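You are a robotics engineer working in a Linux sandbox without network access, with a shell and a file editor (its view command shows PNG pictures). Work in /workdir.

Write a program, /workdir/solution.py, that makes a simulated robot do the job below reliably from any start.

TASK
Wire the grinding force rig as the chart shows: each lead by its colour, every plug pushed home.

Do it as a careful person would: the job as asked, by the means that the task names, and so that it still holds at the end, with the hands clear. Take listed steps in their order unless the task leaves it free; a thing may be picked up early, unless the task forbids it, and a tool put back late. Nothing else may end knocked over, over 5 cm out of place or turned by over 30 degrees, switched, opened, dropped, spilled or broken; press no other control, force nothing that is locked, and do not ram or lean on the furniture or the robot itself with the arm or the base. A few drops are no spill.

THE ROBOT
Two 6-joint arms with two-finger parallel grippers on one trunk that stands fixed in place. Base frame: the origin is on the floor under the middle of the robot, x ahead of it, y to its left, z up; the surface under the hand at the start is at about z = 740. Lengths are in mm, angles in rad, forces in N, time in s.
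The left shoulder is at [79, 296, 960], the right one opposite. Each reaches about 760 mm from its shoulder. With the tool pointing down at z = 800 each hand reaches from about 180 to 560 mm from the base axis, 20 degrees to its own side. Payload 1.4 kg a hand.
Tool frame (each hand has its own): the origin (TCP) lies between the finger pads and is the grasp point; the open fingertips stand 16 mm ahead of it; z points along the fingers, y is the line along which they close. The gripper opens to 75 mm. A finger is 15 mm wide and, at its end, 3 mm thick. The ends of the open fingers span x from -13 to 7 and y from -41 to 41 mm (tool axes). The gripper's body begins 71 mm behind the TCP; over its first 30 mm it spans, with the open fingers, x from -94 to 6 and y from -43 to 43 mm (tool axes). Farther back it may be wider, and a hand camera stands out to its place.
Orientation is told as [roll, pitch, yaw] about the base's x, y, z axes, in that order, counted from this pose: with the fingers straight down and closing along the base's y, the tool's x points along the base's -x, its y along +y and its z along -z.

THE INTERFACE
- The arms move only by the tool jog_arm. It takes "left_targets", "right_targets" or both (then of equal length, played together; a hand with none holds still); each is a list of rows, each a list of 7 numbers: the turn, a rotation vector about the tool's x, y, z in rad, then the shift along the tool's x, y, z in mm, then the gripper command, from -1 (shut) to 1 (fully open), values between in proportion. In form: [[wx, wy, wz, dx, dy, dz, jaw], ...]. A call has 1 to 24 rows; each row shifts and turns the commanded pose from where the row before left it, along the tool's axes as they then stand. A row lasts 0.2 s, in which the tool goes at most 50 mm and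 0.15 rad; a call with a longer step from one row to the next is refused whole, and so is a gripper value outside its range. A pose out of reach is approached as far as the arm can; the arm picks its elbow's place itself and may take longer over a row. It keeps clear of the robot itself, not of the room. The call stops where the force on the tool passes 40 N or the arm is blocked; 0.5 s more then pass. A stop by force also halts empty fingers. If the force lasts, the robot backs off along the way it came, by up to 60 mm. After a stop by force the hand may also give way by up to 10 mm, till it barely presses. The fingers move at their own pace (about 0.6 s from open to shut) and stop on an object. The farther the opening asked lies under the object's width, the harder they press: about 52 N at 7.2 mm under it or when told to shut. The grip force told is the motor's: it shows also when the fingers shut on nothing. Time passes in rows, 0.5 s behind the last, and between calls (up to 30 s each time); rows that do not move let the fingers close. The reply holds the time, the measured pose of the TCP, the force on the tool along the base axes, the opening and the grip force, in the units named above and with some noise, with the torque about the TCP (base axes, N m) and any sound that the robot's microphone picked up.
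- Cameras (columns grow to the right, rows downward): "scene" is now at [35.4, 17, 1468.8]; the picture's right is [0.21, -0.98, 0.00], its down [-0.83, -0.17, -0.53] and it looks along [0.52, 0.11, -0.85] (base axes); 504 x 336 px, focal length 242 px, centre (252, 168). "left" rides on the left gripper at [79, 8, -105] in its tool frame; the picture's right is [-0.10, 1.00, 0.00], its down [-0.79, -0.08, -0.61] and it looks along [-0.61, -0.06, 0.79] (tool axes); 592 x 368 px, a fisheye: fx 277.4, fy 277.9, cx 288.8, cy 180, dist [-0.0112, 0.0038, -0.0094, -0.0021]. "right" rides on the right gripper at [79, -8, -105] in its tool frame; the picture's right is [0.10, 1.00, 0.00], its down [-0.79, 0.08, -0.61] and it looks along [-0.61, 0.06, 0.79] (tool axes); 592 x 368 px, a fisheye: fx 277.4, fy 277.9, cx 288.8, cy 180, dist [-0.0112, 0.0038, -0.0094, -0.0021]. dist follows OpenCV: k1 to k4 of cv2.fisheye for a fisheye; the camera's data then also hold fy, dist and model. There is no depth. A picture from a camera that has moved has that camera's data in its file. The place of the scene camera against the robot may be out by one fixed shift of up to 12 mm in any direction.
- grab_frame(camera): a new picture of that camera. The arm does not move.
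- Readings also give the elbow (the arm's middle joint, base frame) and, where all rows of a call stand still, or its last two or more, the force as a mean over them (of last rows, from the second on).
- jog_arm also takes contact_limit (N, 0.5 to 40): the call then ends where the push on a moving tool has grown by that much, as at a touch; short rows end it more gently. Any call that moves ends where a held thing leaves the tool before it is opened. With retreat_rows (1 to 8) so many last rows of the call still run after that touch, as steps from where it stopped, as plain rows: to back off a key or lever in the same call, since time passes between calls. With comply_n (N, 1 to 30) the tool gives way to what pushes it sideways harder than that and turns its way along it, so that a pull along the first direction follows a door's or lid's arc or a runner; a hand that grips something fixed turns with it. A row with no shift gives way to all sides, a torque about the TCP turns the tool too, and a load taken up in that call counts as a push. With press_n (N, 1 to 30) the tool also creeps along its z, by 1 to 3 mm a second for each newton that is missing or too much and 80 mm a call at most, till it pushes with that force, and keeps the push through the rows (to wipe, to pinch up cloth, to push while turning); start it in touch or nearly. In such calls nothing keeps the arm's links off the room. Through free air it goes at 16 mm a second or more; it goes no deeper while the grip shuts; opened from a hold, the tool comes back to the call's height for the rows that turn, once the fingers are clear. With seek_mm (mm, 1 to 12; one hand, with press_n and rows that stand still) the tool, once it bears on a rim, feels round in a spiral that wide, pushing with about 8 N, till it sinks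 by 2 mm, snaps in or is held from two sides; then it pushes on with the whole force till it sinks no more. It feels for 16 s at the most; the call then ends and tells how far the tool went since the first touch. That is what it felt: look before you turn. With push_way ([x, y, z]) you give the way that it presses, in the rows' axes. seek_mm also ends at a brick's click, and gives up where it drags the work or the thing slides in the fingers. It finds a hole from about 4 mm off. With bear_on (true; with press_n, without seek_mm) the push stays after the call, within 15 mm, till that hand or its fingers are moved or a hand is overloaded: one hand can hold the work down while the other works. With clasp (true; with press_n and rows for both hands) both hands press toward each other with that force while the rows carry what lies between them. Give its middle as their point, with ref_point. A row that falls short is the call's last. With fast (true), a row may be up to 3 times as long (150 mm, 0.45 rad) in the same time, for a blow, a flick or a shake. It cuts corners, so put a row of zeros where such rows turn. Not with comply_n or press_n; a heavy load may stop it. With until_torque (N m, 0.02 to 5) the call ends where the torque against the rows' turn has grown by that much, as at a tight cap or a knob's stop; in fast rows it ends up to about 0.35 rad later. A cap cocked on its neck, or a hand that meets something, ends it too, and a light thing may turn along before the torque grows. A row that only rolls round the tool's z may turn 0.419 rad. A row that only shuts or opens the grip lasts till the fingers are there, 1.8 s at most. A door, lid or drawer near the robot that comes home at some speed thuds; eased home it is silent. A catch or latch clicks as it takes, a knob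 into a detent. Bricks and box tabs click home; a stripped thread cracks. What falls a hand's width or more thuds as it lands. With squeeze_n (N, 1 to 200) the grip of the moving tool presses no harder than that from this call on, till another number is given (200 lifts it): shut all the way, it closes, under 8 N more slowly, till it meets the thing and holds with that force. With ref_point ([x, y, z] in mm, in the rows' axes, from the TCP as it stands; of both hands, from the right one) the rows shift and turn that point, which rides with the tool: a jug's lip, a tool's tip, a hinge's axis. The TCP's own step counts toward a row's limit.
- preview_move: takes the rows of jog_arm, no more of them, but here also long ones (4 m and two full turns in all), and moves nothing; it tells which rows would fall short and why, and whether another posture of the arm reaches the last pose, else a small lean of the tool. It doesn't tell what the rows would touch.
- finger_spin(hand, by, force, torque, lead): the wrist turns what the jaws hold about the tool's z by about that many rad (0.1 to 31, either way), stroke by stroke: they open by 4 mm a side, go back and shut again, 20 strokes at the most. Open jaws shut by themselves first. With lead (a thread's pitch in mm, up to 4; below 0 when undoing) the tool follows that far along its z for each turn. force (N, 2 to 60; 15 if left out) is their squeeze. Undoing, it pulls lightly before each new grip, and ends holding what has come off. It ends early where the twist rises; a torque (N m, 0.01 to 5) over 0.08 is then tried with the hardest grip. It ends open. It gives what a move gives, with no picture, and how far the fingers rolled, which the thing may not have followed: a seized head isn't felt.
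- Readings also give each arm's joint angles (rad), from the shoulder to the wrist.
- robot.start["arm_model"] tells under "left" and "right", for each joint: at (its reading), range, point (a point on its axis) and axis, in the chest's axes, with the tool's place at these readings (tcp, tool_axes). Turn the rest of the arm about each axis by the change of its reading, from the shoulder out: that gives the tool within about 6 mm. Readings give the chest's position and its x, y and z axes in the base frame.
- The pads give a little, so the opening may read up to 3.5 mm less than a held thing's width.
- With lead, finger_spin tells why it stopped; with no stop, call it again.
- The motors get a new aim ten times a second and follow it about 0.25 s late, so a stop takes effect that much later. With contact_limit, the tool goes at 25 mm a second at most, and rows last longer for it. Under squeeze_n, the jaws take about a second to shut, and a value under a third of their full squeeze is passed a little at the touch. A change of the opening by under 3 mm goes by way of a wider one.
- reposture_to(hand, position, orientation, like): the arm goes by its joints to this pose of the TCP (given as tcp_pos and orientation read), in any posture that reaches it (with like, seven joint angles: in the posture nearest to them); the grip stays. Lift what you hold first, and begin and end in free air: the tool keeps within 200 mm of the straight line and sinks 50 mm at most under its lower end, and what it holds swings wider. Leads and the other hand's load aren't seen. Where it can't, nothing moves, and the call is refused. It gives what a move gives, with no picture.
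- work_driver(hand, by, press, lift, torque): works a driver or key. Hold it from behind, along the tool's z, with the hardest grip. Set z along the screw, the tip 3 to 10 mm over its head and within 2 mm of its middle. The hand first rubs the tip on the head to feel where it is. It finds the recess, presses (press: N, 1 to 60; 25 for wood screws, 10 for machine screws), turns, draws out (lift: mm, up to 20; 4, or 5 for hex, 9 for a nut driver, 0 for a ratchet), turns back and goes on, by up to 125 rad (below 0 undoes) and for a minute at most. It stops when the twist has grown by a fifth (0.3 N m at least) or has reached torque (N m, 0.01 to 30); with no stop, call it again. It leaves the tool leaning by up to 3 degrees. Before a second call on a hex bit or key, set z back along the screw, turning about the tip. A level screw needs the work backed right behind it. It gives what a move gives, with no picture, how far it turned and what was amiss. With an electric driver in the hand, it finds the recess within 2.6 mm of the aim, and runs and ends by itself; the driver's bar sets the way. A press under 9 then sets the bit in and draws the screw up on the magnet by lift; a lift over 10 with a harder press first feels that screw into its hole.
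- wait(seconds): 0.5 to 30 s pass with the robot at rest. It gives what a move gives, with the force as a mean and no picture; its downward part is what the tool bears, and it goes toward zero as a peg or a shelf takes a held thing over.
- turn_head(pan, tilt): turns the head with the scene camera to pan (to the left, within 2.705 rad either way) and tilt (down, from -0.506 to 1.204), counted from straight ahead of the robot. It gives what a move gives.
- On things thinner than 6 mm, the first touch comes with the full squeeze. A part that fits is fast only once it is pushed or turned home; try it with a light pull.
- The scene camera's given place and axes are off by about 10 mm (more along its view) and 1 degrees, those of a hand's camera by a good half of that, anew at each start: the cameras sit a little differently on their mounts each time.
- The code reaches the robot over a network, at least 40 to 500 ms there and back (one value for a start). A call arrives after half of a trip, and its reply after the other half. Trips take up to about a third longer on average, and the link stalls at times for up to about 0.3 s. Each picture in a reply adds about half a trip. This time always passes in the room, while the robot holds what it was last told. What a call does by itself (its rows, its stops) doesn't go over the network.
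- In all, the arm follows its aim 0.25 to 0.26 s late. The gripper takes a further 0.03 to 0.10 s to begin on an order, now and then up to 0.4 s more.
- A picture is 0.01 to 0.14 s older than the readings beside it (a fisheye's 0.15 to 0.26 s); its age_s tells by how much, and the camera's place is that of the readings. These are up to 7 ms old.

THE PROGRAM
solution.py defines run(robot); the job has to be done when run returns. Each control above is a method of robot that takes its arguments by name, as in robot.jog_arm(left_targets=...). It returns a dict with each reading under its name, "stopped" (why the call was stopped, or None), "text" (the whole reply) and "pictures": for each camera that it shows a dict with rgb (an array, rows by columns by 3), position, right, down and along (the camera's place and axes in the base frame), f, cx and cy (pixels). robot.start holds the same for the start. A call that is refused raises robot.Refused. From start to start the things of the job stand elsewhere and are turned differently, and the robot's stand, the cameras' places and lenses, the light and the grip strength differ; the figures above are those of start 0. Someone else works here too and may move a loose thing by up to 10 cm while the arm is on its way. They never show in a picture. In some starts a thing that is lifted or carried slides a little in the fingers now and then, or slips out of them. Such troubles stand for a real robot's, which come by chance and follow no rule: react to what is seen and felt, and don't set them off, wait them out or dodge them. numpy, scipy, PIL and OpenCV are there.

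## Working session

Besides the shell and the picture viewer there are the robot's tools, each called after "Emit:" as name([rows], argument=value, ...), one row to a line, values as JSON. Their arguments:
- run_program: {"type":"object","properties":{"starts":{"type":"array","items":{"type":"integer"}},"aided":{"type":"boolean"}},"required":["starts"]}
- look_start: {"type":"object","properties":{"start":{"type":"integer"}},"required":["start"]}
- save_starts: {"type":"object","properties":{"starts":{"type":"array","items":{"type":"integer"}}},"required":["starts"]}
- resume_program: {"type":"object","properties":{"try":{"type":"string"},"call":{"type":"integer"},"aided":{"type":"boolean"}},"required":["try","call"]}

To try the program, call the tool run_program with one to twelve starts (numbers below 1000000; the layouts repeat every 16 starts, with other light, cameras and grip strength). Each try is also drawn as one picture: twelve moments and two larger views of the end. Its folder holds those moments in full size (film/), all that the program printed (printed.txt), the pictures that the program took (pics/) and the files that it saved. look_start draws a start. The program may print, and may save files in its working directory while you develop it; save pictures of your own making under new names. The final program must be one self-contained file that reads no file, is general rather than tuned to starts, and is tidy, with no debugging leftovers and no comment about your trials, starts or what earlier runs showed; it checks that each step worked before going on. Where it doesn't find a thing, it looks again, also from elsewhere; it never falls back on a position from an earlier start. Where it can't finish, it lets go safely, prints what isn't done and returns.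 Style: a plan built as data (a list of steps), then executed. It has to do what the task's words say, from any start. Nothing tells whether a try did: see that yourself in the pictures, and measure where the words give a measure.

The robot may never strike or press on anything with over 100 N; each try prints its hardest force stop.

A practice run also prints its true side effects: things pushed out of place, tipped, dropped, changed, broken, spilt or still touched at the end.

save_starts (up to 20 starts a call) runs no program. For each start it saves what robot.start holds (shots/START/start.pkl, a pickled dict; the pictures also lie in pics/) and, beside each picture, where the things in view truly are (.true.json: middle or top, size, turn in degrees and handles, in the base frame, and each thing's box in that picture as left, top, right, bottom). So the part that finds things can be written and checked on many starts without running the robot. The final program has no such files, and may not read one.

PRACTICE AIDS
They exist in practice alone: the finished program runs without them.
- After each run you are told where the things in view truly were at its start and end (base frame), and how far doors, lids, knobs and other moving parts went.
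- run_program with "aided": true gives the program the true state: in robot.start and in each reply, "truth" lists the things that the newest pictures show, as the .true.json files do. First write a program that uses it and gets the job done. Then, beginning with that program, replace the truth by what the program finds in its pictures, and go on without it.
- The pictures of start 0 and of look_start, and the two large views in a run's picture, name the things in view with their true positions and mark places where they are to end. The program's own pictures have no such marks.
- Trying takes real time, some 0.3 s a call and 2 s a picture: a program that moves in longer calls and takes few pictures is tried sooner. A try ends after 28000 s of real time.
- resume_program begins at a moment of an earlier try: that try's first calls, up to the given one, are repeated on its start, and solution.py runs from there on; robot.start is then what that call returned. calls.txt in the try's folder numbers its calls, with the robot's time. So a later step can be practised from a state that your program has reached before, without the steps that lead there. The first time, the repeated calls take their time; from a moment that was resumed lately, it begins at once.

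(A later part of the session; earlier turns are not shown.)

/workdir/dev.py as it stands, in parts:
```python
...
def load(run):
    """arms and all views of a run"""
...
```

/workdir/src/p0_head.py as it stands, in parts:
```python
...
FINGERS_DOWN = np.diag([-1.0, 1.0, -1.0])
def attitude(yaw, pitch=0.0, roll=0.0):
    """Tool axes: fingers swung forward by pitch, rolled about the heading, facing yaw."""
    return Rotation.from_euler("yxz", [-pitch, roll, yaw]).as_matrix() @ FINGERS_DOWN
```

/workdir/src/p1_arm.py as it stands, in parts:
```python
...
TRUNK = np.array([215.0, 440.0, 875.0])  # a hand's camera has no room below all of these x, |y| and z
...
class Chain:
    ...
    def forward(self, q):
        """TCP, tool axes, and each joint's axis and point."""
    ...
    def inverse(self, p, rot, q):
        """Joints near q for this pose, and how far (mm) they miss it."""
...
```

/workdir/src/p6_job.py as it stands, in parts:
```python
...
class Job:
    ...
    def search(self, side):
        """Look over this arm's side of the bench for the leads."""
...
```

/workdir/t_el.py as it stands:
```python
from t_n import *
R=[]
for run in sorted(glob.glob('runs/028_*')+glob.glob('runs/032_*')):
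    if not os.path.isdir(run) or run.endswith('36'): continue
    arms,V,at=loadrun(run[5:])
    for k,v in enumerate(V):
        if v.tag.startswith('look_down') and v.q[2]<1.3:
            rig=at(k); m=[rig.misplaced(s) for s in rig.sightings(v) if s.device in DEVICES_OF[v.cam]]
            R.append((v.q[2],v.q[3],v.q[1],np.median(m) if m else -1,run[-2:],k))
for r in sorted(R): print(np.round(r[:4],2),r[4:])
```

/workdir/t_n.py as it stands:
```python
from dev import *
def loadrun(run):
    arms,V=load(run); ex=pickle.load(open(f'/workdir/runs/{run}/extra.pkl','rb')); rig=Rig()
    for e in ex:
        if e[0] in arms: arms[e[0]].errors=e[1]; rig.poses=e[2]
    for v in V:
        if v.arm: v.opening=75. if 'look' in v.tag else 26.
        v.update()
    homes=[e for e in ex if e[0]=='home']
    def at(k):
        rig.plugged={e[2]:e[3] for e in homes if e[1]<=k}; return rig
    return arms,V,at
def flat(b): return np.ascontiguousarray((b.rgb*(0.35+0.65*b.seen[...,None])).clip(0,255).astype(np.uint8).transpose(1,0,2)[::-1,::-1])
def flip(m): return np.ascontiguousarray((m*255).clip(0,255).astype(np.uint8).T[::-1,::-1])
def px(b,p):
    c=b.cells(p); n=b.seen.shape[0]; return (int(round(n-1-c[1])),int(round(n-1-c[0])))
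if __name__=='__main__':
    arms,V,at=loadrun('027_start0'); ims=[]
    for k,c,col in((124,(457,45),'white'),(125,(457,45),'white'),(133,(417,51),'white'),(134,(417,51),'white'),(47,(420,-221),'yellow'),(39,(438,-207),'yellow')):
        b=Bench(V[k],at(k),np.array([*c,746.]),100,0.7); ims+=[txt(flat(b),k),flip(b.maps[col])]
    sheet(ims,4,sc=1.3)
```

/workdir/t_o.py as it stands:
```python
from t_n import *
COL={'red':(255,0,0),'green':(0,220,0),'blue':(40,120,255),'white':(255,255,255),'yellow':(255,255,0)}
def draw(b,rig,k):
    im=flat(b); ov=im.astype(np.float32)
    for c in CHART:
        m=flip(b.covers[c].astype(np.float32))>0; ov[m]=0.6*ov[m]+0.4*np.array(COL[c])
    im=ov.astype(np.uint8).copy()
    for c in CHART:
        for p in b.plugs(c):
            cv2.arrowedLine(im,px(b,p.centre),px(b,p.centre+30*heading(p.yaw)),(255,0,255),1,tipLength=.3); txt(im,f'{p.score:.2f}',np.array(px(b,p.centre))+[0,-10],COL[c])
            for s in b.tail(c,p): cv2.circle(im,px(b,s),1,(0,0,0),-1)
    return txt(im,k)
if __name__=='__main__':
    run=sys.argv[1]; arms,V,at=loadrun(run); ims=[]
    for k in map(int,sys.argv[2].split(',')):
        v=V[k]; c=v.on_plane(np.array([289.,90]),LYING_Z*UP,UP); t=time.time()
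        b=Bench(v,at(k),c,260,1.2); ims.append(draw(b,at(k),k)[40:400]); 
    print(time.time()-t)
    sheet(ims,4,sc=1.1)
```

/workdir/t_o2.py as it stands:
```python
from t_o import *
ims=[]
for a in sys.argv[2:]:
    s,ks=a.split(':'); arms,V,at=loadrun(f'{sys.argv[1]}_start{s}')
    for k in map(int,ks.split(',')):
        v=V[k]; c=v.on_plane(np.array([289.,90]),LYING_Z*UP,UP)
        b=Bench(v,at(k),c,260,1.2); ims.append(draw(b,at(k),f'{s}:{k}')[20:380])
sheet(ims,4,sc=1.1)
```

```bash
cd /workdir && cat > t_tr.py <<'E'
from t_n import *
out,st=pickle.load(open(glob.glob('runs/031*/prev.pkl')[0],'rb'))
arms,V,at=loadrun('028_start22'); a=arms['right']
for y,z,yaw,pitch,t in out:
    m=re.search(r'fall short: row (\d+).*?\(row \d+: ([^;]*)',t)
    rot=attitude(yaw,pitch); lim=440-12*(int(m[1])-1) if m else 176
    # my limit
    mine=176
    for x in range(440,175,-12):
        q,miss=a.chain.inverse(np.array([x,y,z],float),rot,a.chain.home); c=np.array([x,y,z])+rot@a.mount[0]
        if miss>.5 or (abs(c)<TRUNK).all() or q[2]>2.8: mine=x; break
    if lim>mine+5:
        p=np.array([lim,y,z],float); q=a.chain.inverse(p,rot,a.chain.home)[0]; pts=a.chain.forward(q)[3]
        print(y,z,yaw,pitch,'robot',lim,'mine',mine,m[2][:40],'cam',(p+rot@a.mount[0]).round(),'wrist',pts[3].round(),pts[5].round(),q)
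mn=[]
for run in sorted(glob.glob('runs/028_*')+glob.glob('runs/032_*')):
    if os.path.isdir(run):
        arms,V,at=loadrun(run[5:]); mn.append(round(min(v.q[2] for v in V if not v.tag.startswith('look_down')),2))
print(mn)
arms,V,at=loadrun('032_start29')
for k in(88,89,90,91,99,101,102): print(k,V[k].tag,V[k].q,V[k].place.round(),V[k].arm.chain.forward(V[k].q)[0].round(),Rotation.from_matrix(V[k].arm.chain.forward(V[k].q)[1]@FINGERS_DOWN).as_euler('xyz'))
E
python3 t_tr.py
```

```text
-450 755 0 0.35 robot 188 mine 176 the arm would meet the robot's body cam [  78. -458.  826.] wrist [ 163. -437.  999.] [ 184. -450.  893.] [-0.93  0.13  2.77  0.03  1.29 -0.9 ]
-450 755 0.3 0.35 robot 188 mine 176 the arm would meet the robot's body cam [  85. -490.  826.] wrist [ 168. -448. 1000.] [ 185. -451.  893.] [-0.94  0.16  2.72  0.15  1.24 -1.22]
-450 755 0.3 0.65 robot 212 mine 176 the arm would meet the robot's body cam [  94. -495.  791.] wrist [ 145. -460.  987.] [ 170. -463.  886.] [-1.09  0.22  2.74  0.04  0.93 -1.34]
-450 755 0.9 0.0 robot 188 mine 176 the arm would meet the robot's body cam [ 145. -517.  860.] wrist [ 215. -416.  995.] [ 215. -416.  886.] [-0.64  0.21  2.68  0.25  1.57 -1.54]
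-450 755 0.9 0.35 robot 188 mine 176 the arm would meet the robot's body cam [ 126. -541.  826.] wrist [ 183. -468. 1000.] [ 186. -453.  893.] [-0.94  0.23  2.62  0.39  1.23 -1.86]
-450 790 0 0.35 robot 188 mine 176 the arm would meet the robot's body cam [  78. -458.  861.] wrist [ 163. -437. 1034.] [ 184. -450.  928.] [-0.93 -0.05  2.72  0.26  1.29 -0.9 ]
-450 790 0.3 0.35 robot 188 mine 176 the arm would meet the robot's body cam [  85. -490.  861.] wrist [ 168. -448. 1035.] [ 185. -451.  928.] [-0.94 -0.02  2.67  0.37  1.24 -1.22]
-450 790 0.3 0.65 robot 212 mine 176 the arm would meet the robot's body cam [  94. -495.  826.] wrist [ 145. -460. 1022.] [ 170. -463.  921.] [-1.09  0.04  2.7   0.27  0.93 -1.34]
-450 790 0.9 0.0 robot 188 mine 176 the arm would meet the robot's body cam [ 145. -517.  895.] wrist [ 215. -416. 1030.] [ 215. -416.  921.] [-0.64  0.04  2.64  0.46  1.57 -1.54]
-450 790 0.9 0.35 robot 188 mine 176 the arm would meet the robot's body cam [ 126. -541.  861.] wrist [ 183. -468. 1035.] [ 186. -453.  928.] [-0.94  0.08  2.58  0.59  1.23 -1.86]
-360 755 -1.8 0.0 robot 212 mine 200 the arm would meet the robot's body cam [ 222. -281.  860.] wrist [ 202. -403.  995.] [ 202. -403.  886.] [-0.63  0.16  2.76  0.23  1.57  1.17]
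-360 755 -1.8 0.65 robot 200 mine 188 the arm would meet the robot's body cam [ 221. -235.  791.] wrist [ 229. -296.  987.] [ 210. -317.  886.] [0.03 0.19 2.79 0.35 2.2  1.89]
-360 790 -1.8 0.0 robot 212 mine 176 the arm would meet the robot's body cam [ 222. -281.  895.] wrist [ 202. -403. 1030.] [ 202. -403.  921.] [-0.63 -0.02  2.71  0.46  1.57  1.17]
-360 790 -1.8 0.35 robot 200 mine 188 the arm would meet the robot's body cam [ 217. -251.  861.] wrist [ 202. -344. 1035.] [ 201. -356.  928.] [-0.3  -0.16  2.8   0.48  1.92  1.49]
-360 790 -0.9 0.0 robot 188 mine 176 the arm would meet the robot's body cam [ 133. -303.  895.] wrist [ 215. -394. 1030.] [ 215. -394.  921.] [-0.55  0.    2.69  0.46  1.57  0.35]
-360 790 0.9 0.0 robot 188 mine 176 the arm would meet the robot's body cam [ 145. -427.  895.] wrist [ 215. -326. 1030.] [ 215. -326.  921.] [-0.16 -0.1   2.78  0.46  1.57 -1.06]
-360 790 0.9 0.65 robot 212 mine 188 the arm would meet the robot's body cam [ 140. -464.  826.] wrist [ 176. -416. 1023.] [ 185. -395.  921.] [-0.79 -0.03  2.76  0.5   0.93 -1.72]
-360 850 -0.9 0.0 robot 188 mine 176 the arm would meet the robot's body cam [ 133. -303.  955.] wrist [ 215. -394. 1090.] [ 215. -394.  981.] [-0.55 -0.21  2.55  0.8   1.57  0.35]
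-360 850 -0.3 0.0 robot 212 mine 176 the arm would meet the robot's body cam [ 134. -345.  955.] wrist [ 254. -373. 1090.] [ 254. -373.  981.] [-0.36 -0.1   2.47  0.78  1.57 -0.06]
-290 755 -1.8 0.35 robot 212 mine 200 the arm would meet the robot's body cam [ 229. -181.  826.] wrist [ 226. -273. 1000.] [ 213. -286.  893.] [0.16 0.11 2.78 0.39 1.89 1.98]
-290 790 -1.8 0.35 robot 200 mine 188 the arm would meet the robot's body cam [ 217. -181.  861.] wrist [ 214. -273. 1034.] [ 201. -286.  928.] [ 0.17 -0.12  2.77  0.64  1.89  2.  ]
-290 790 -0.9 0.0 robot 188 mine 176 the arm would meet the robot's body cam [ 133. -233.  895.] wrist [ 215. -324. 1030.] [ 215. -324.  921.] [-0.16 -0.1   2.78  0.46  1.57  0.74]
-290 790 -0.3 0.0 robot 188 mine 176 the arm would meet the robot's body cam [ 110. -275.  895.] wrist [ 230. -303. 1030.] [ 230. -303.  921.] [-0.02 -0.05  2.73  0.46  1.57  0.28]
-290 790 0 0.0 robot 200 mine 176 the arm would meet the robot's body cam [ 121. -298.  895.] wrist [ 244. -290. 1030.] [ 244. -290.  921.] [0.05 0.01 2.68 0.46 1.57 0.05]
-290 790 0.3 0.0 robot 188 mine 176 the arm would meet the robot's body cam [ 115. -321.  895.] wrist [ 230. -277. 1030.] [ 230. -277.  921.] [ 0.13 -0.04  2.72  0.46  1.57 -0.17]
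-290 790 0.9 0.0 robot 188 mine 176 the arm would meet the robot's body cam [ 145. -357.  895.] wrist [ 215. -256. 1030.] [ 215. -256.  921.] [ 0.28 -0.08  2.76  0.46  1.57 -0.62]
-290 790 1.8 0.0 robot 212 mine 200 the arm would meet the robot's body cam [ 238. -365.  895.] wrist [ 202. -247. 1030.] [ 202. -247.  921.] [ 0.36 -0.12  2.8   0.47  1.57 -1.44]
-290 790 1.8 0.35 robot 200 mine 188 the arm would meet the robot's body cam [ 233. -395.  861.] wrist [ 211. -306. 1035.] [ 201. -294.  928.] [-0.04 -0.15  2.79  0.6   1.23 -1.85]
-290 850 -0.3 0.0 robot 212 mine 176 the arm would meet the robot's body cam [ 134. -275.  955.] wrist [ 254. -303. 1090.] [ 254. -303.  981.] [-0.02 -0.16  2.51  0.79  1.57  0.28]
-290 850 0 0.0 robot 212 mine 176 the arm would meet the robot's body cam [ 133. -298.  955.] wrist [ 256. -290. 1090.] [ 256. -290.  981.] [ 0.05 -0.15  2.51  0.79  1.57  0.05]
-290 850 0.3 0.0 robot 200 mine 176 the arm would meet the robot's body cam [ 127. -321.  955.] wrist [ 242. -277. 1090.] [ 242. -277.  981.] [ 0.13 -0.21  2.55  0.8   1.57 -0.17]
-200 755 1.8 0.0 robot 212 mine 188 the arm would meet the robot's body cam [ 238. -275.  860.] wrist [ 202. -157.  995.] [ 202. -157.  886.] [ 0.79  0.23  2.65  0.26  1.57 -1.01]
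-200 755 1.8 0.35 robot 212 mine 200 the arm would meet the robot's body cam [ 245. -305.  826.] wrist [ 209. -219. 1000.] [ 213. -203.  893.] [ 0.5   0.12  2.77  0.16  1.23 -1.29]
-200 790 -0.9 0.0 robot 188 mine 176 the arm would meet the robot's body cam [ 133. -143.  895.] wrist [ 215. -234. 1030.] [ 215. -234.  921.] [ 0.4  -0.05  2.73  0.46  1.57  1.3 ]
-200 790 0.9 0.0 robot 188 mine 176 the arm would meet the robot's body cam [ 145. -267.  895.] wrist [ 215. -166. 1030.] [ 215. -166.  921.] [ 0.71  0.09  2.59  0.46  1.57 -0.19]
-200 790 1.8 0.0 robot 212 mine 176 the arm would meet the robot's body cam [ 238. -275.  895.] wrist [ 202. -157. 1030.] [ 202. -157.  921.] [ 0.79  0.07  2.61  0.46  1.57 -1.01]
-200 790 1.8 0.35 robot 200 mine 188 the arm would meet the robot's body cam [ 233. -305.  861.] wrist [ 197. -219. 1035.] [ 201. -203.  928.] [ 0.53 -0.11  2.76  0.39  1.24 -1.25]
-100 755 1.8 0.0 robot 212 mine 188 the arm would meet the robot's body cam [ 238. -175.  860.] wrist [202. -57. 995.] [202. -57. 886.] [ 1.04  0.44  2.31  0.39  1.57 -0.76]
-100 755 1.8 0.35 robot 212 mine 176 the arm would meet the robot's body cam [ 245. -205.  826.] wrist [ 205. -127.  999.] [ 213. -103.  893.] [ 0.87  0.28  2.55  0.1   1.29 -0.9 ]
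-100 755 1.8 0.65 robot 200 mine 176 the arm would meet the robot's body cam [ 237. -221.  791.] wrist [ 196. -180.  984.] [ 210. -143.  886.] [ 0.72  0.24  2.74 -0.19  1.01 -0.98]
-100 790 -0.9 0.0 robot 188 mine 176 the arm would meet the robot's body cam [133. -43. 895.] wrist [ 215. -134. 1030.] [ 215. -134.  921.] [0.82 0.16 2.51 0.48 1.57 1.72]
-100 790 0.9 0.0 robot 188 mine 176 the arm would meet the robot's body cam [ 145. -167.  895.] wrist [ 215.  -66. 1030.] [215. -66. 921.] [0.99 0.33 2.28 0.54 1.57 0.09]
-100 790 1.8 0.0 robot 212 mine 176 the arm would meet the robot's body cam [ 238. -175.  895.] wrist [ 202.  -57. 1030.] [202. -57. 921.] [ 1.04  0.33  2.28  0.54  1.57 -0.76]
-100 790 1.8 0.35 robot 200 mine 176 the arm would meet the robot's body cam [ 233. -205.  861.] wrist [ 193. -128. 1033.] [ 201. -104.  928.] [ 0.91  0.11  2.54  0.26  1.3  -0.86]
-100 790 1.8 0.65 robot 188 mine 176 the arm would meet the robot's body cam [ 225. -221.  826.] wrist [ 184. -182. 1018.] [ 198. -143.  921.] [ 0.76  0.02  2.75  0.01  1.02 -0.94]
0 755 1.8 0.0 robot 212 mine 188 the arm would meet the robot's body cam [238. -75. 860.] wrist [202.  43. 995.] [202.  43. 886.] [ 1.18  0.68  1.88  0.59  1.57 -0.62]
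0 755 1.8 0.35 robot 212 mine 176 the arm would meet the robot's body cam [ 245. -105.  826.] wrist [206. -32. 998.] [213.  -3. 893.] [ 1.07  0.49  2.2   0.18  1.34 -0.7 ]
0 755 1.8 0.65 robot 200 mine 176 the arm would meet the robot's body cam [ 237. -121.  791.] wrist [196. -93. 980.] [210. -43. 886.] [ 0.99  0.42  2.46 -0.22  1.12 -0.7 ]
0 790 -0.9 0.0 robot 188 mine 176 the arm would meet the robot's body cam [133.  57. 895.] wrist [ 215.  -34. 1030.] [215. -34. 921.] [1.04 0.4  2.16 0.58 1.57 1.94]
0 790 0.9 0.0 robot 188 mine 176 the arm would meet the robot's body cam [145. -67. 895.] wrist [ 215.   34. 1030.] [215.  34. 921.] [1.14 0.58 1.86 0.7  1.57 0.24]
0 790 1.8 0.0 robot 212 mine 176 the arm would meet the robot's body cam [238. -75. 895.] wrist [ 202.   43. 1030.] [202.  43. 921.] [ 1.18  0.59  1.85  0.7   1.57 -0.62]
0 790 1.8 0.35 robot 200 mine 176 the arm would meet the robot's body cam [ 233. -105.  861.] wrist [ 195.  -33. 1033.] [201.  -3. 928.] [ 1.1   0.37  2.2   0.3   1.35 -0.67]
0 790 1.8 0.65 robot 188 mine 176 the arm would meet the robot's body cam [ 225. -121.  826.] wrist [ 185.  -94. 1014.] [198. -43. 921.] [ 1.03  0.26  2.47 -0.09  1.13 -0.66]
100 755 1.8 0.35 robot 212 mine 176 the arm would meet the robot's body cam [245.  -5. 826.] wrist [208.  65. 997.] [213.  96. 893.] [ 1.19  0.74  1.75  0.36  1.37 -0.58]
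100 755 1.8 0.65 robot 200 mine 176 the arm would meet the robot's body cam [237. -21. 791.] wrist [199.   2. 977.] [210.  57. 886.] [ 1.14  0.62  2.08 -0.1   1.19 -0.55]
100 790 1.8 0.35 robot 200 mine 176 the arm would meet the robot's body cam [233.  -5. 861.] wrist [ 196.   65. 1032.] [201.  97. 928.] [ 1.21  0.64  1.75  0.45  1.38 -0.56]
100 790 1.8 0.65 robot 188 mine 176 the arm would meet the robot's body cam [225. -21. 826.] wrist [ 188.    1. 1012.] [198.  57. 921.] [ 1.17  0.51  2.09 -0.01  1.21 -0.53]
[np.float64(0.76), np.float64(0.95), np.float64(0.94), np.float64(0.57), np.float64(0.87), np.float64(0.93), np.float64(0.98), np.float64(1.27), np.float64(0.52), np.float64(0.49), np.float64(0.34), np.float64(1.09), np.float64(0.67), np.float64(0.85), np.float64(0.75), np.float64(0.58), np.float64(0.74), np.float64(1.17), np.float64(0.76), np.float64(0.97)]
88 plug_in/connect [0.48 0.48 1.93 0.18 1.82 0.29] [ 338. -120.  870.] [ 462. -122.  828.] [-0.07 -0.6   0.14]
89 look_down/examine [1.05 0.36 1.82 0.84 1.68 0.61] [149.  57. 965.] [226.   1. 872.] [ 0.02 -0.17 -0.43]
90 take/connect [ 1.02  0.22  2.34  0.08  1.47 -0.16] [200. 131. 867.] [230.   6. 814.] [-0.01 -0.51 -1.21]
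91 take/connect [ 1.    0.22  2.34  0.09  1.45 -0.21] [207. 135. 866.] [233.  10. 812.] [-0.   -0.5  -1.24]
99 look_down/shift [1.12 0.26 1.65 1.12 1.68 0.68] [ 122.   55. 1039.] [196.  -1. 944.] [ 0.02 -0.15 -0.43]
101 look_down/examine [0.93 0.53 1.59 0.91 1.67 0.54] [208.  41. 961.] [285.  -9. 866.] [ 0.03 -0.14 -0.39]
102 take/connect [ 0.9   0.34  2.37 -0.24  1.45 -0.26] [252. 125. 830.] [292.  -3. 798.] [ 0.09 -0.68 -1.23]
```

```bash
cd /workdir && cat > t_el2.py <<'E'
from t_n import *
for run in sorted(glob.glob('runs/028_*')+glob.glob('runs/032_*')):
    if os.path.isdir(run):
        arms,V,at=loadrun(run[5:]); print(run[-2:],[(k,v.tag[:8],v.cam[0],round(float(v.q[2]),2),v.arm.chain.forward(v.q)[0].round().tolist()) for k,v in enumerate(V) if not v.tag.startswith('look_down') and v.q[2]<.92][:5])
E
python3 t_el2.py; grep -v lag runs/032_start34/trace.txt | grep -B12 -A8 "fingers missed" | cut -c1-420
```

```text
16 [(99, 'look_at/', 'r', 0.76, [408.0, 115.0, 857.0])]
17 []
18 []
19 [(108, 'look_at/', 'r', 0.57, [353.0, 100.0, 885.0])]
21 [(7, 'look_at/', 'l', 0.87, [435.0, -109.0, 861.0])]
22 []
23 []
24 []
25 [(115, 'look_at/', 'r', 0.52, [384.0, 115.0, 857.0])]
26 [(21, 'look_at/', 'r', 0.49, [432.0, 133.0, 870.0]), (110, 'look_at/', 'r', 0.74, [415.0, 82.0, 858.0])]
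27 [(21, 'look_at/', 'r', 0.34, [439.0, 108.0, 838.0]), (101, 'look_at/', 'r', 0.62, [391.0, 65.0, 886.0])]
28 []
29 [(126, 'look_at/', 'r', 0.67, [379.0, 114.0, 850.0])]
30 [(114, 'look_at/', 'r', 0.85, [407.0, 134.0, 863.0])]
31 [(98, 'look_at/', 'r', 0.75, [374.0, 110.0, 858.0])]
34 [(85, 'shift/co', 'l', 0.87, [423.0, -107.0, 806.0]), (87, 'take/con', 'l', 0.63, [393.0, -189.0, 799.0]), (88, 'take/con', 'l', 0.59, [393.0, -191.0, 793.0]), (117, 'look_at/', 'l', 0.58, [409.0, -82.0, 888.0])]
36 [(48, 'shift/co', 'l', 0.79, [563.0, 528.0, 775.0]), (163, 'look_at/', 'r', 0.74, [429.0, 96.0, 852.0])]
38 []
39 [(44, 'look_at/', 'r', 0.89, [436.0, 69.0, 874.0]), (117, 'shift/co', 'l', 0.76, [404.0, -48.0, 779.0]), (153, 'look_at/', 'r', 0.83, [443.0, 68.0, 873.0]), (156, 'look_at/', 'r', 0.84, [444.0, 68.0, 872.0])]
40 []
   before [-4.94 -0.62 -0.13] 11.8
   in [ 0.99 -0.52 -0.45] 11.8
   push 6 [ 6.58 -1.51  1.08] 11.8
      ! 298 heard: snap
   push 8.5 [12.72 -1.58  1.95] 11.8
   rest [ 9.57 -0.27 -0.35] 11.8
   seated green 0.76 -0.2
green ('amplifier', 'C') [ 421.96 -202.55  746.  ] -105 0.6494113 call 306 pic 81
   clutter [np.int64(846), np.int64(785), np.int64(723)] 5.9755807 True
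   SHIFT green (np.float64(122.1991899068963), Pinch(cost=np.float64(85.25), spot=array([ 429.97, -130.5 ,  746.  ]), yaw=np.float64(-1.5707963267948966), reach=73.0, grasp=Grasp(yaw=np.float64(-1.5707963267948966), pitch=0.35, roll=0, opening=28)), array([406.96, -84.55, 746.  ]), Grasp(yaw=np.float64(-1.5707963267948966), pitch=0.35, roll=0, opening=28), Plug(centre=array([ 406.96, -157.55,  746.  ]), yaw=np.float6
   down [ 2.76 -4.12 11.84] -2.5 [-5.9, 6.1, 1.3] [-2.36  0.96 -5.11]
   width 0.0
connect green: the fingers missed the green lead
green ('amplifier', 'C') [ 424.5  -201.44  746.  ] -105 0.65255845 call 320 pic 83
   clutter [np.int64(1025), np.int64(962), np.int64(902)] 1.3796284 True
   SHIFT green (np.float64(128.99547152365426), Pinch(cost=np.float64(91.25), spot=array([ 430.85, -105.47,  746.  ]), yaw=np.float64(-1.3744467859455343), reach=97.0, grasp=Grasp(yaw=np.float64(-1.3744467859455343), pitch=0.35, roll=0, opening=28)), array([414.12, -76.45, 746.  ]), Grasp(yaw=np.float64(-1.7744467859455342), pitch=0.35, roll=0, opening=28), Plug(centre=array([ 394.5 , -171.44,  746.  ]), yaw=np.float
   down [ 0.55 -1.57  0.26] -2.5 [2.3, -0.6, 3.6] [-4.33  2.05 -9.88]
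   width 1.0
green ('amplifier', 'C') [ 394.78 -192.06  746.  ] -111 0.6668465 call 339 pic 86
   clutter [np.int64(14), np.int64(1), np.int64(0)] 26.65363 False
   near 2.4 -1.0 -1.4 0.7367978
```

```bash
cd /workdir && sed -i "s/v.tag.startswith('look_down') and v.q\[2\]<1.3/v.tag.startswith('look_at') and v.q[2]<1.0/" t_el.py && python3 t_el.py | head -30; grep -v lag runs/032_start34/trace.txt | grep -A22 "pic 86" | cut -c1-200; grep -v lag runs/032_start39/trace.txt | grep -A3 -E "^white|SHIFT|reloc" | tail -75 | cut -c1-330
```

```text
[ 0.34  1.39  1.3  25.37] ('27', 21)
[ 0.49  1.29  1.18 14.21] ('26', 21)
[ 0.52  1.3   1.15 -1.  ] ('25', 115)
[ 0.57  1.41  1.07 -1.  ] ('19', 108)
[ 0.58  1.31  1.06 -1.  ] ('34', 117)
[ 0.62  1.36  1.04 -1.  ] ('27', 101)
[ 0.67  1.15  1.09 -1.  ] ('29', 126)
[ 0.74  1.15  1.04 -1.  ] ('26', 110)
[ 0.75  1.17  1.03 -1.  ] ('31', 98)
[ 0.76  1.    1.04 -1.  ] ('16', 99)
[0.83 1.14 0.98 1.61] ('39', 153)
[0.84 1.13 0.97 1.44] ('39', 156)
[ 0.85  0.87  0.98 -1.  ] ('30', 114)
[0.87 1.06 0.99 4.  ] ('21', 7)
[0.89 1.11 0.94 1.09] ('39', 44)
[0.93 0.88 1.01 0.92] ('29', 20)
[ 0.95  0.89  0.94 -1.  ] ('17', 92)
[0.98 1.01 0.89 0.75] ('23', 100)
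green ('amplifier', 'C') [ 394.78 -192.06  746.  ] -111 0.6668465 call 339 pic 86
   clutter [np.int64(14), np.int64(1), np.int64(0)] 26.65363 False
   near 2.4 -1.0 -1.4 0.7367978
   down [ 1.4  -2.06  0.76] -2.5 [2.1, -2.5, 2.6] [-2.58  3.73 -8.94]
   hold 0.25 -0.25 3.31
   hold -0.25 0.0 2.99
   ring score 0.5
   ring [ 0.    0.   -0.49] [-0.4   0.27  0.  ]
   hold 0.0 0.0 2.17
   ring score 0.5
   ring [0.   0.03 0.28] [ 0.98 -0.46  0.  ]
   before [-5.03  0.26 -0.42] 11.8
   in [ 1.18 -0.25 -0.68] 11.8
   push 6 [ 8.19 -1.3   1.21] 11.8
      ! 369 heard: snap
   push 8.5 [13.75 -2.54  1.64] 11.8
   rest [10.48  0.11 -0.25] 11.8
   seated green 0.71 -0.42
yellow ('heat probe', 'OUT') [ 380.19 -535.59  746.  ] -97 0.738716 call 376 pic 92
   clutter [np.int64(0), np.int64(0), np.int64(0)] 1200.0 False
   near 8.5 -0.6 -0.3 0.75571615
   down [-1.07 -0.87  3.23] -2.5 [-1.8, 2.7, 8.2] [ -2.77   1.47 -14.15]
   hold 0.25 0.75 2.59
white ('logger', 'FORCE') [ 498.33 -448.55  746.  ] -83 0.8210188 call 54 pic 25
   clutter [np.int64(0), np.int64(0), np.int64(0)] 1200.0 False
   near -1.7 1.3 2.3 0.65161294
   down [ 0.81  0.34 -0.01] -2.5 [-1.8, 0.9, 2.5] [ 2.3   0.1  -4.15]
--
   relocate logger
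connect white: the logger is not found again
   relocate logger
   moved [ 1.39  1.59 -0.01]
   relocate heat probe
   moved [ 0.5  -0.92  0.  ]
   relocate amplifier
   moved [-0.76  0.   -0.  ]
   relocate logger
connect white: the logger is not found again
   relocate logger
   moved [ 0.14 -0.09  0.  ]
   relocate heat probe
   moved [-0.13  0.15  0.  ]
   relocate logger
connect white: the logger is not found again
   relocate logger
   moved [ 0.36 -0.04  0.  ]
   relocate heat probe
   moved [-0.89  0.31  0.  ]
   relocate logger
connect white: the logger is not found again
red ('force plate', 'X') [466.62 428.38 746.  ] 88 0.79759645 call 176 pic 72
   clutter [np.int64(0), np.int64(0), np.int64(0)] 211.0252 False
--
   relocate logger
   moved [-2.46  1.09  0.  ]
   relocate heat probe
   moved [ 0.63 -0.11  0.  ]
yellow ('logger', 'HEAT') [419.79 -96.15 746.  ] 92 0.6981791 call 263 pic 91
   clutter [np.int64(169), np.int64(151), np.int64(138)] 1.3822365 True
--
   SHIFT yellow (np.float64(71.45640456112706), Pinch(cost=np.float64(30.25), spot=array([ 417.  , -215.03,  746.  ]), yaw=np.float64(1.1126473981463858), reach=121.0, grasp=Grasp(yaw=np.float64(1.112647398146386), pitch=0.0, roll=0, opening=28)), array([ 383.4 , -352.68,  746.  ]), Grasp(yaw=np.float64(1.5126473981463864), pitc
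   down [ 0.59 -0.45  1.12] -2.5 [0.0, 0.2, 4.9] [-2.43 -2.51 -8.72]
   width 1.2
yellow ('logger', 'HEAT') [ 356.46 -153.76  746.  ] 93 0.74691224 call 322 pic 102
--
   SHIFT green (np.float64(96.95497985857486), Pinch(cost=np.float64(72.25), spot=array([408.09, -36.78, 746.  ]), yaw=np.float64(-1.0145077110776695), reach=49.0, grasp=Grasp(yaw=np.float64(-1.0145077110776697), pitch=0.0, roll=0, opening=28)), array([395.16,  15.46, 746.  ]), Grasp(yaw=np.float64(-1.4145077110776696), pitch=0.
   down [ 0.39 -0.45  1.7 ] -2.5 [1.3, -0.8, 5.1] [ -2.16   5.12 -15.53]
   width 1.8
green ('amplifier', 'C') [408.48 -37.04 746.  ] -65 0.7076038 call 417 pic 118
--
   SHIFT blue (np.float64(72.0), Pinch(cost=np.float64(60.0), spot=array([383.12, 305.68, 746.  ]), yaw=np.float64(1.5250119478866404), reach=0.0, grasp=Grasp(yaw=np.float64(-1.6165807057031527), pitch=0.0, roll=0, opening=26)), array([353.12, 305.68, 746.  ]), Grasp(yaw=np.float64(-2.0165807057031526), pitch=0.0, roll=0, openin
   down [-0.06  0.12  2.63] -2.5 [-3.1, -1.7, 10.1] [ -2.79   2.83 -14.3 ]
   width 11.8
   relocate force plate
   moved [ 0.73 -1.39  0.  ]
blue ('force plate', 'Z') [356.13 309.82 746.  ] 75 0.78617644 call 480 pic 131
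   clutter [np.int64(0), np.int64(0), np.int64(0)] 30.067995 False
--
   SHIFT blue (np.float64(30.68274243450224), Pinch(cost=np.float64(12.25), spot=array([346.75, -66.04, 746.  ]), yaw=np.float64(-1.1454074049772451), reach=49.0, grasp=Grasp(yaw=np.float64(-1.1454074049772451), pitch=0.0, roll=0, opening=28)), array([345.85,  -6.38, 746.  ]), Grasp(yaw=np.float64(-1.1454074049772451), pitch=0.0
   down [-0.58  0.95  2.86] -2.5 [-2.6, 2.7, 6.5] [ -0.65   1.64 -19.64]
   width 1.9
blue ('amplifier', 'A') [364.16 -54.39 746.  ] -63 0.7698368 call 535 pic 140
--
   relocate amplifier
connect white: the amplifier is not found again
   relocate amplifier
   moved [-2.17  0.35 -0.01]
connect white: the right arm cannot look at [581. 636. 746.]
connect white: the right arm cannot look at [581. 636. 746.]
```

```bash
cd /workdir && python3 t_o2.py 032 38:124,125,126,127,134,135,136,153; cat t_sh.py
```

```text
from t_o import *
def job_for(run):
    arms,V,at=loadrun(run); j=Job.__new__(Job); j.robot=Fake(); j.robot.n=0; j.arms=arms; j.gripped=[]; j.lengths={'red':410,'green':410,'blue':410,'white':290,'yellow':290}
    return j,V,at
if __name__=='__main__':
    ims=[]
    for run,cases in (('027_start0',[(49,49,'yellow'),(94,95,'yellow'),(107,107,'yellow'),(137,138,'yellow'),(52,52,'white')]),('027_start1',[(31,32,'white')]),('027_start4',[(25,26,'red'),(116,117,'green'),(181,182,'blue'),(325,326,'blue'),(24,24,'red'),(141,142,'yellow')])):
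        j,V,at=job_for(run)
        for k,w,c in cases:
            j.rig=at(k); 
            if run=='027_start0' and k>120: j.rig.plugged.pop(('amplifier','OUT'))
            mk=lambda k:Bench(V[k],j.rig,V[k].on_plane(np.array([289.,90]),LYING_Z*UP,UP),260,1.2)
            b,wide=mk(k),mk(w); mid=V[k].on_plane(np.array([289.,130]),LYING_Z*UP,UP); ps=b.plugs(c)
            if not ps: print('none',k); continue
            p=min(ps,key=lambda p:apart(p.centre,mid)); arm=V[k].arm; t=time.time()
            print(k,c,p,j.choose_grasp(arm,b,c,p,True))
            im=draw(wide,j.rig,k)
            try:
                pinch,new,laid,exp=j.plan_shift(arm,b,wide,c,p)
                cv2.arrowedLine(im,px(wide,pinch.spot),px(wide,new),(0,255,255),1); cv2.arrowedLine(im,px(wide,new-.1),px(wide,exp.centre+25*heading(exp.yaw)),(255,128,0),2)
            except Trouble as e: print(e)
            print('   time',time.time()-t); ims.append(im[40:400])
    sheet(ims,4,sc=1.1)
```

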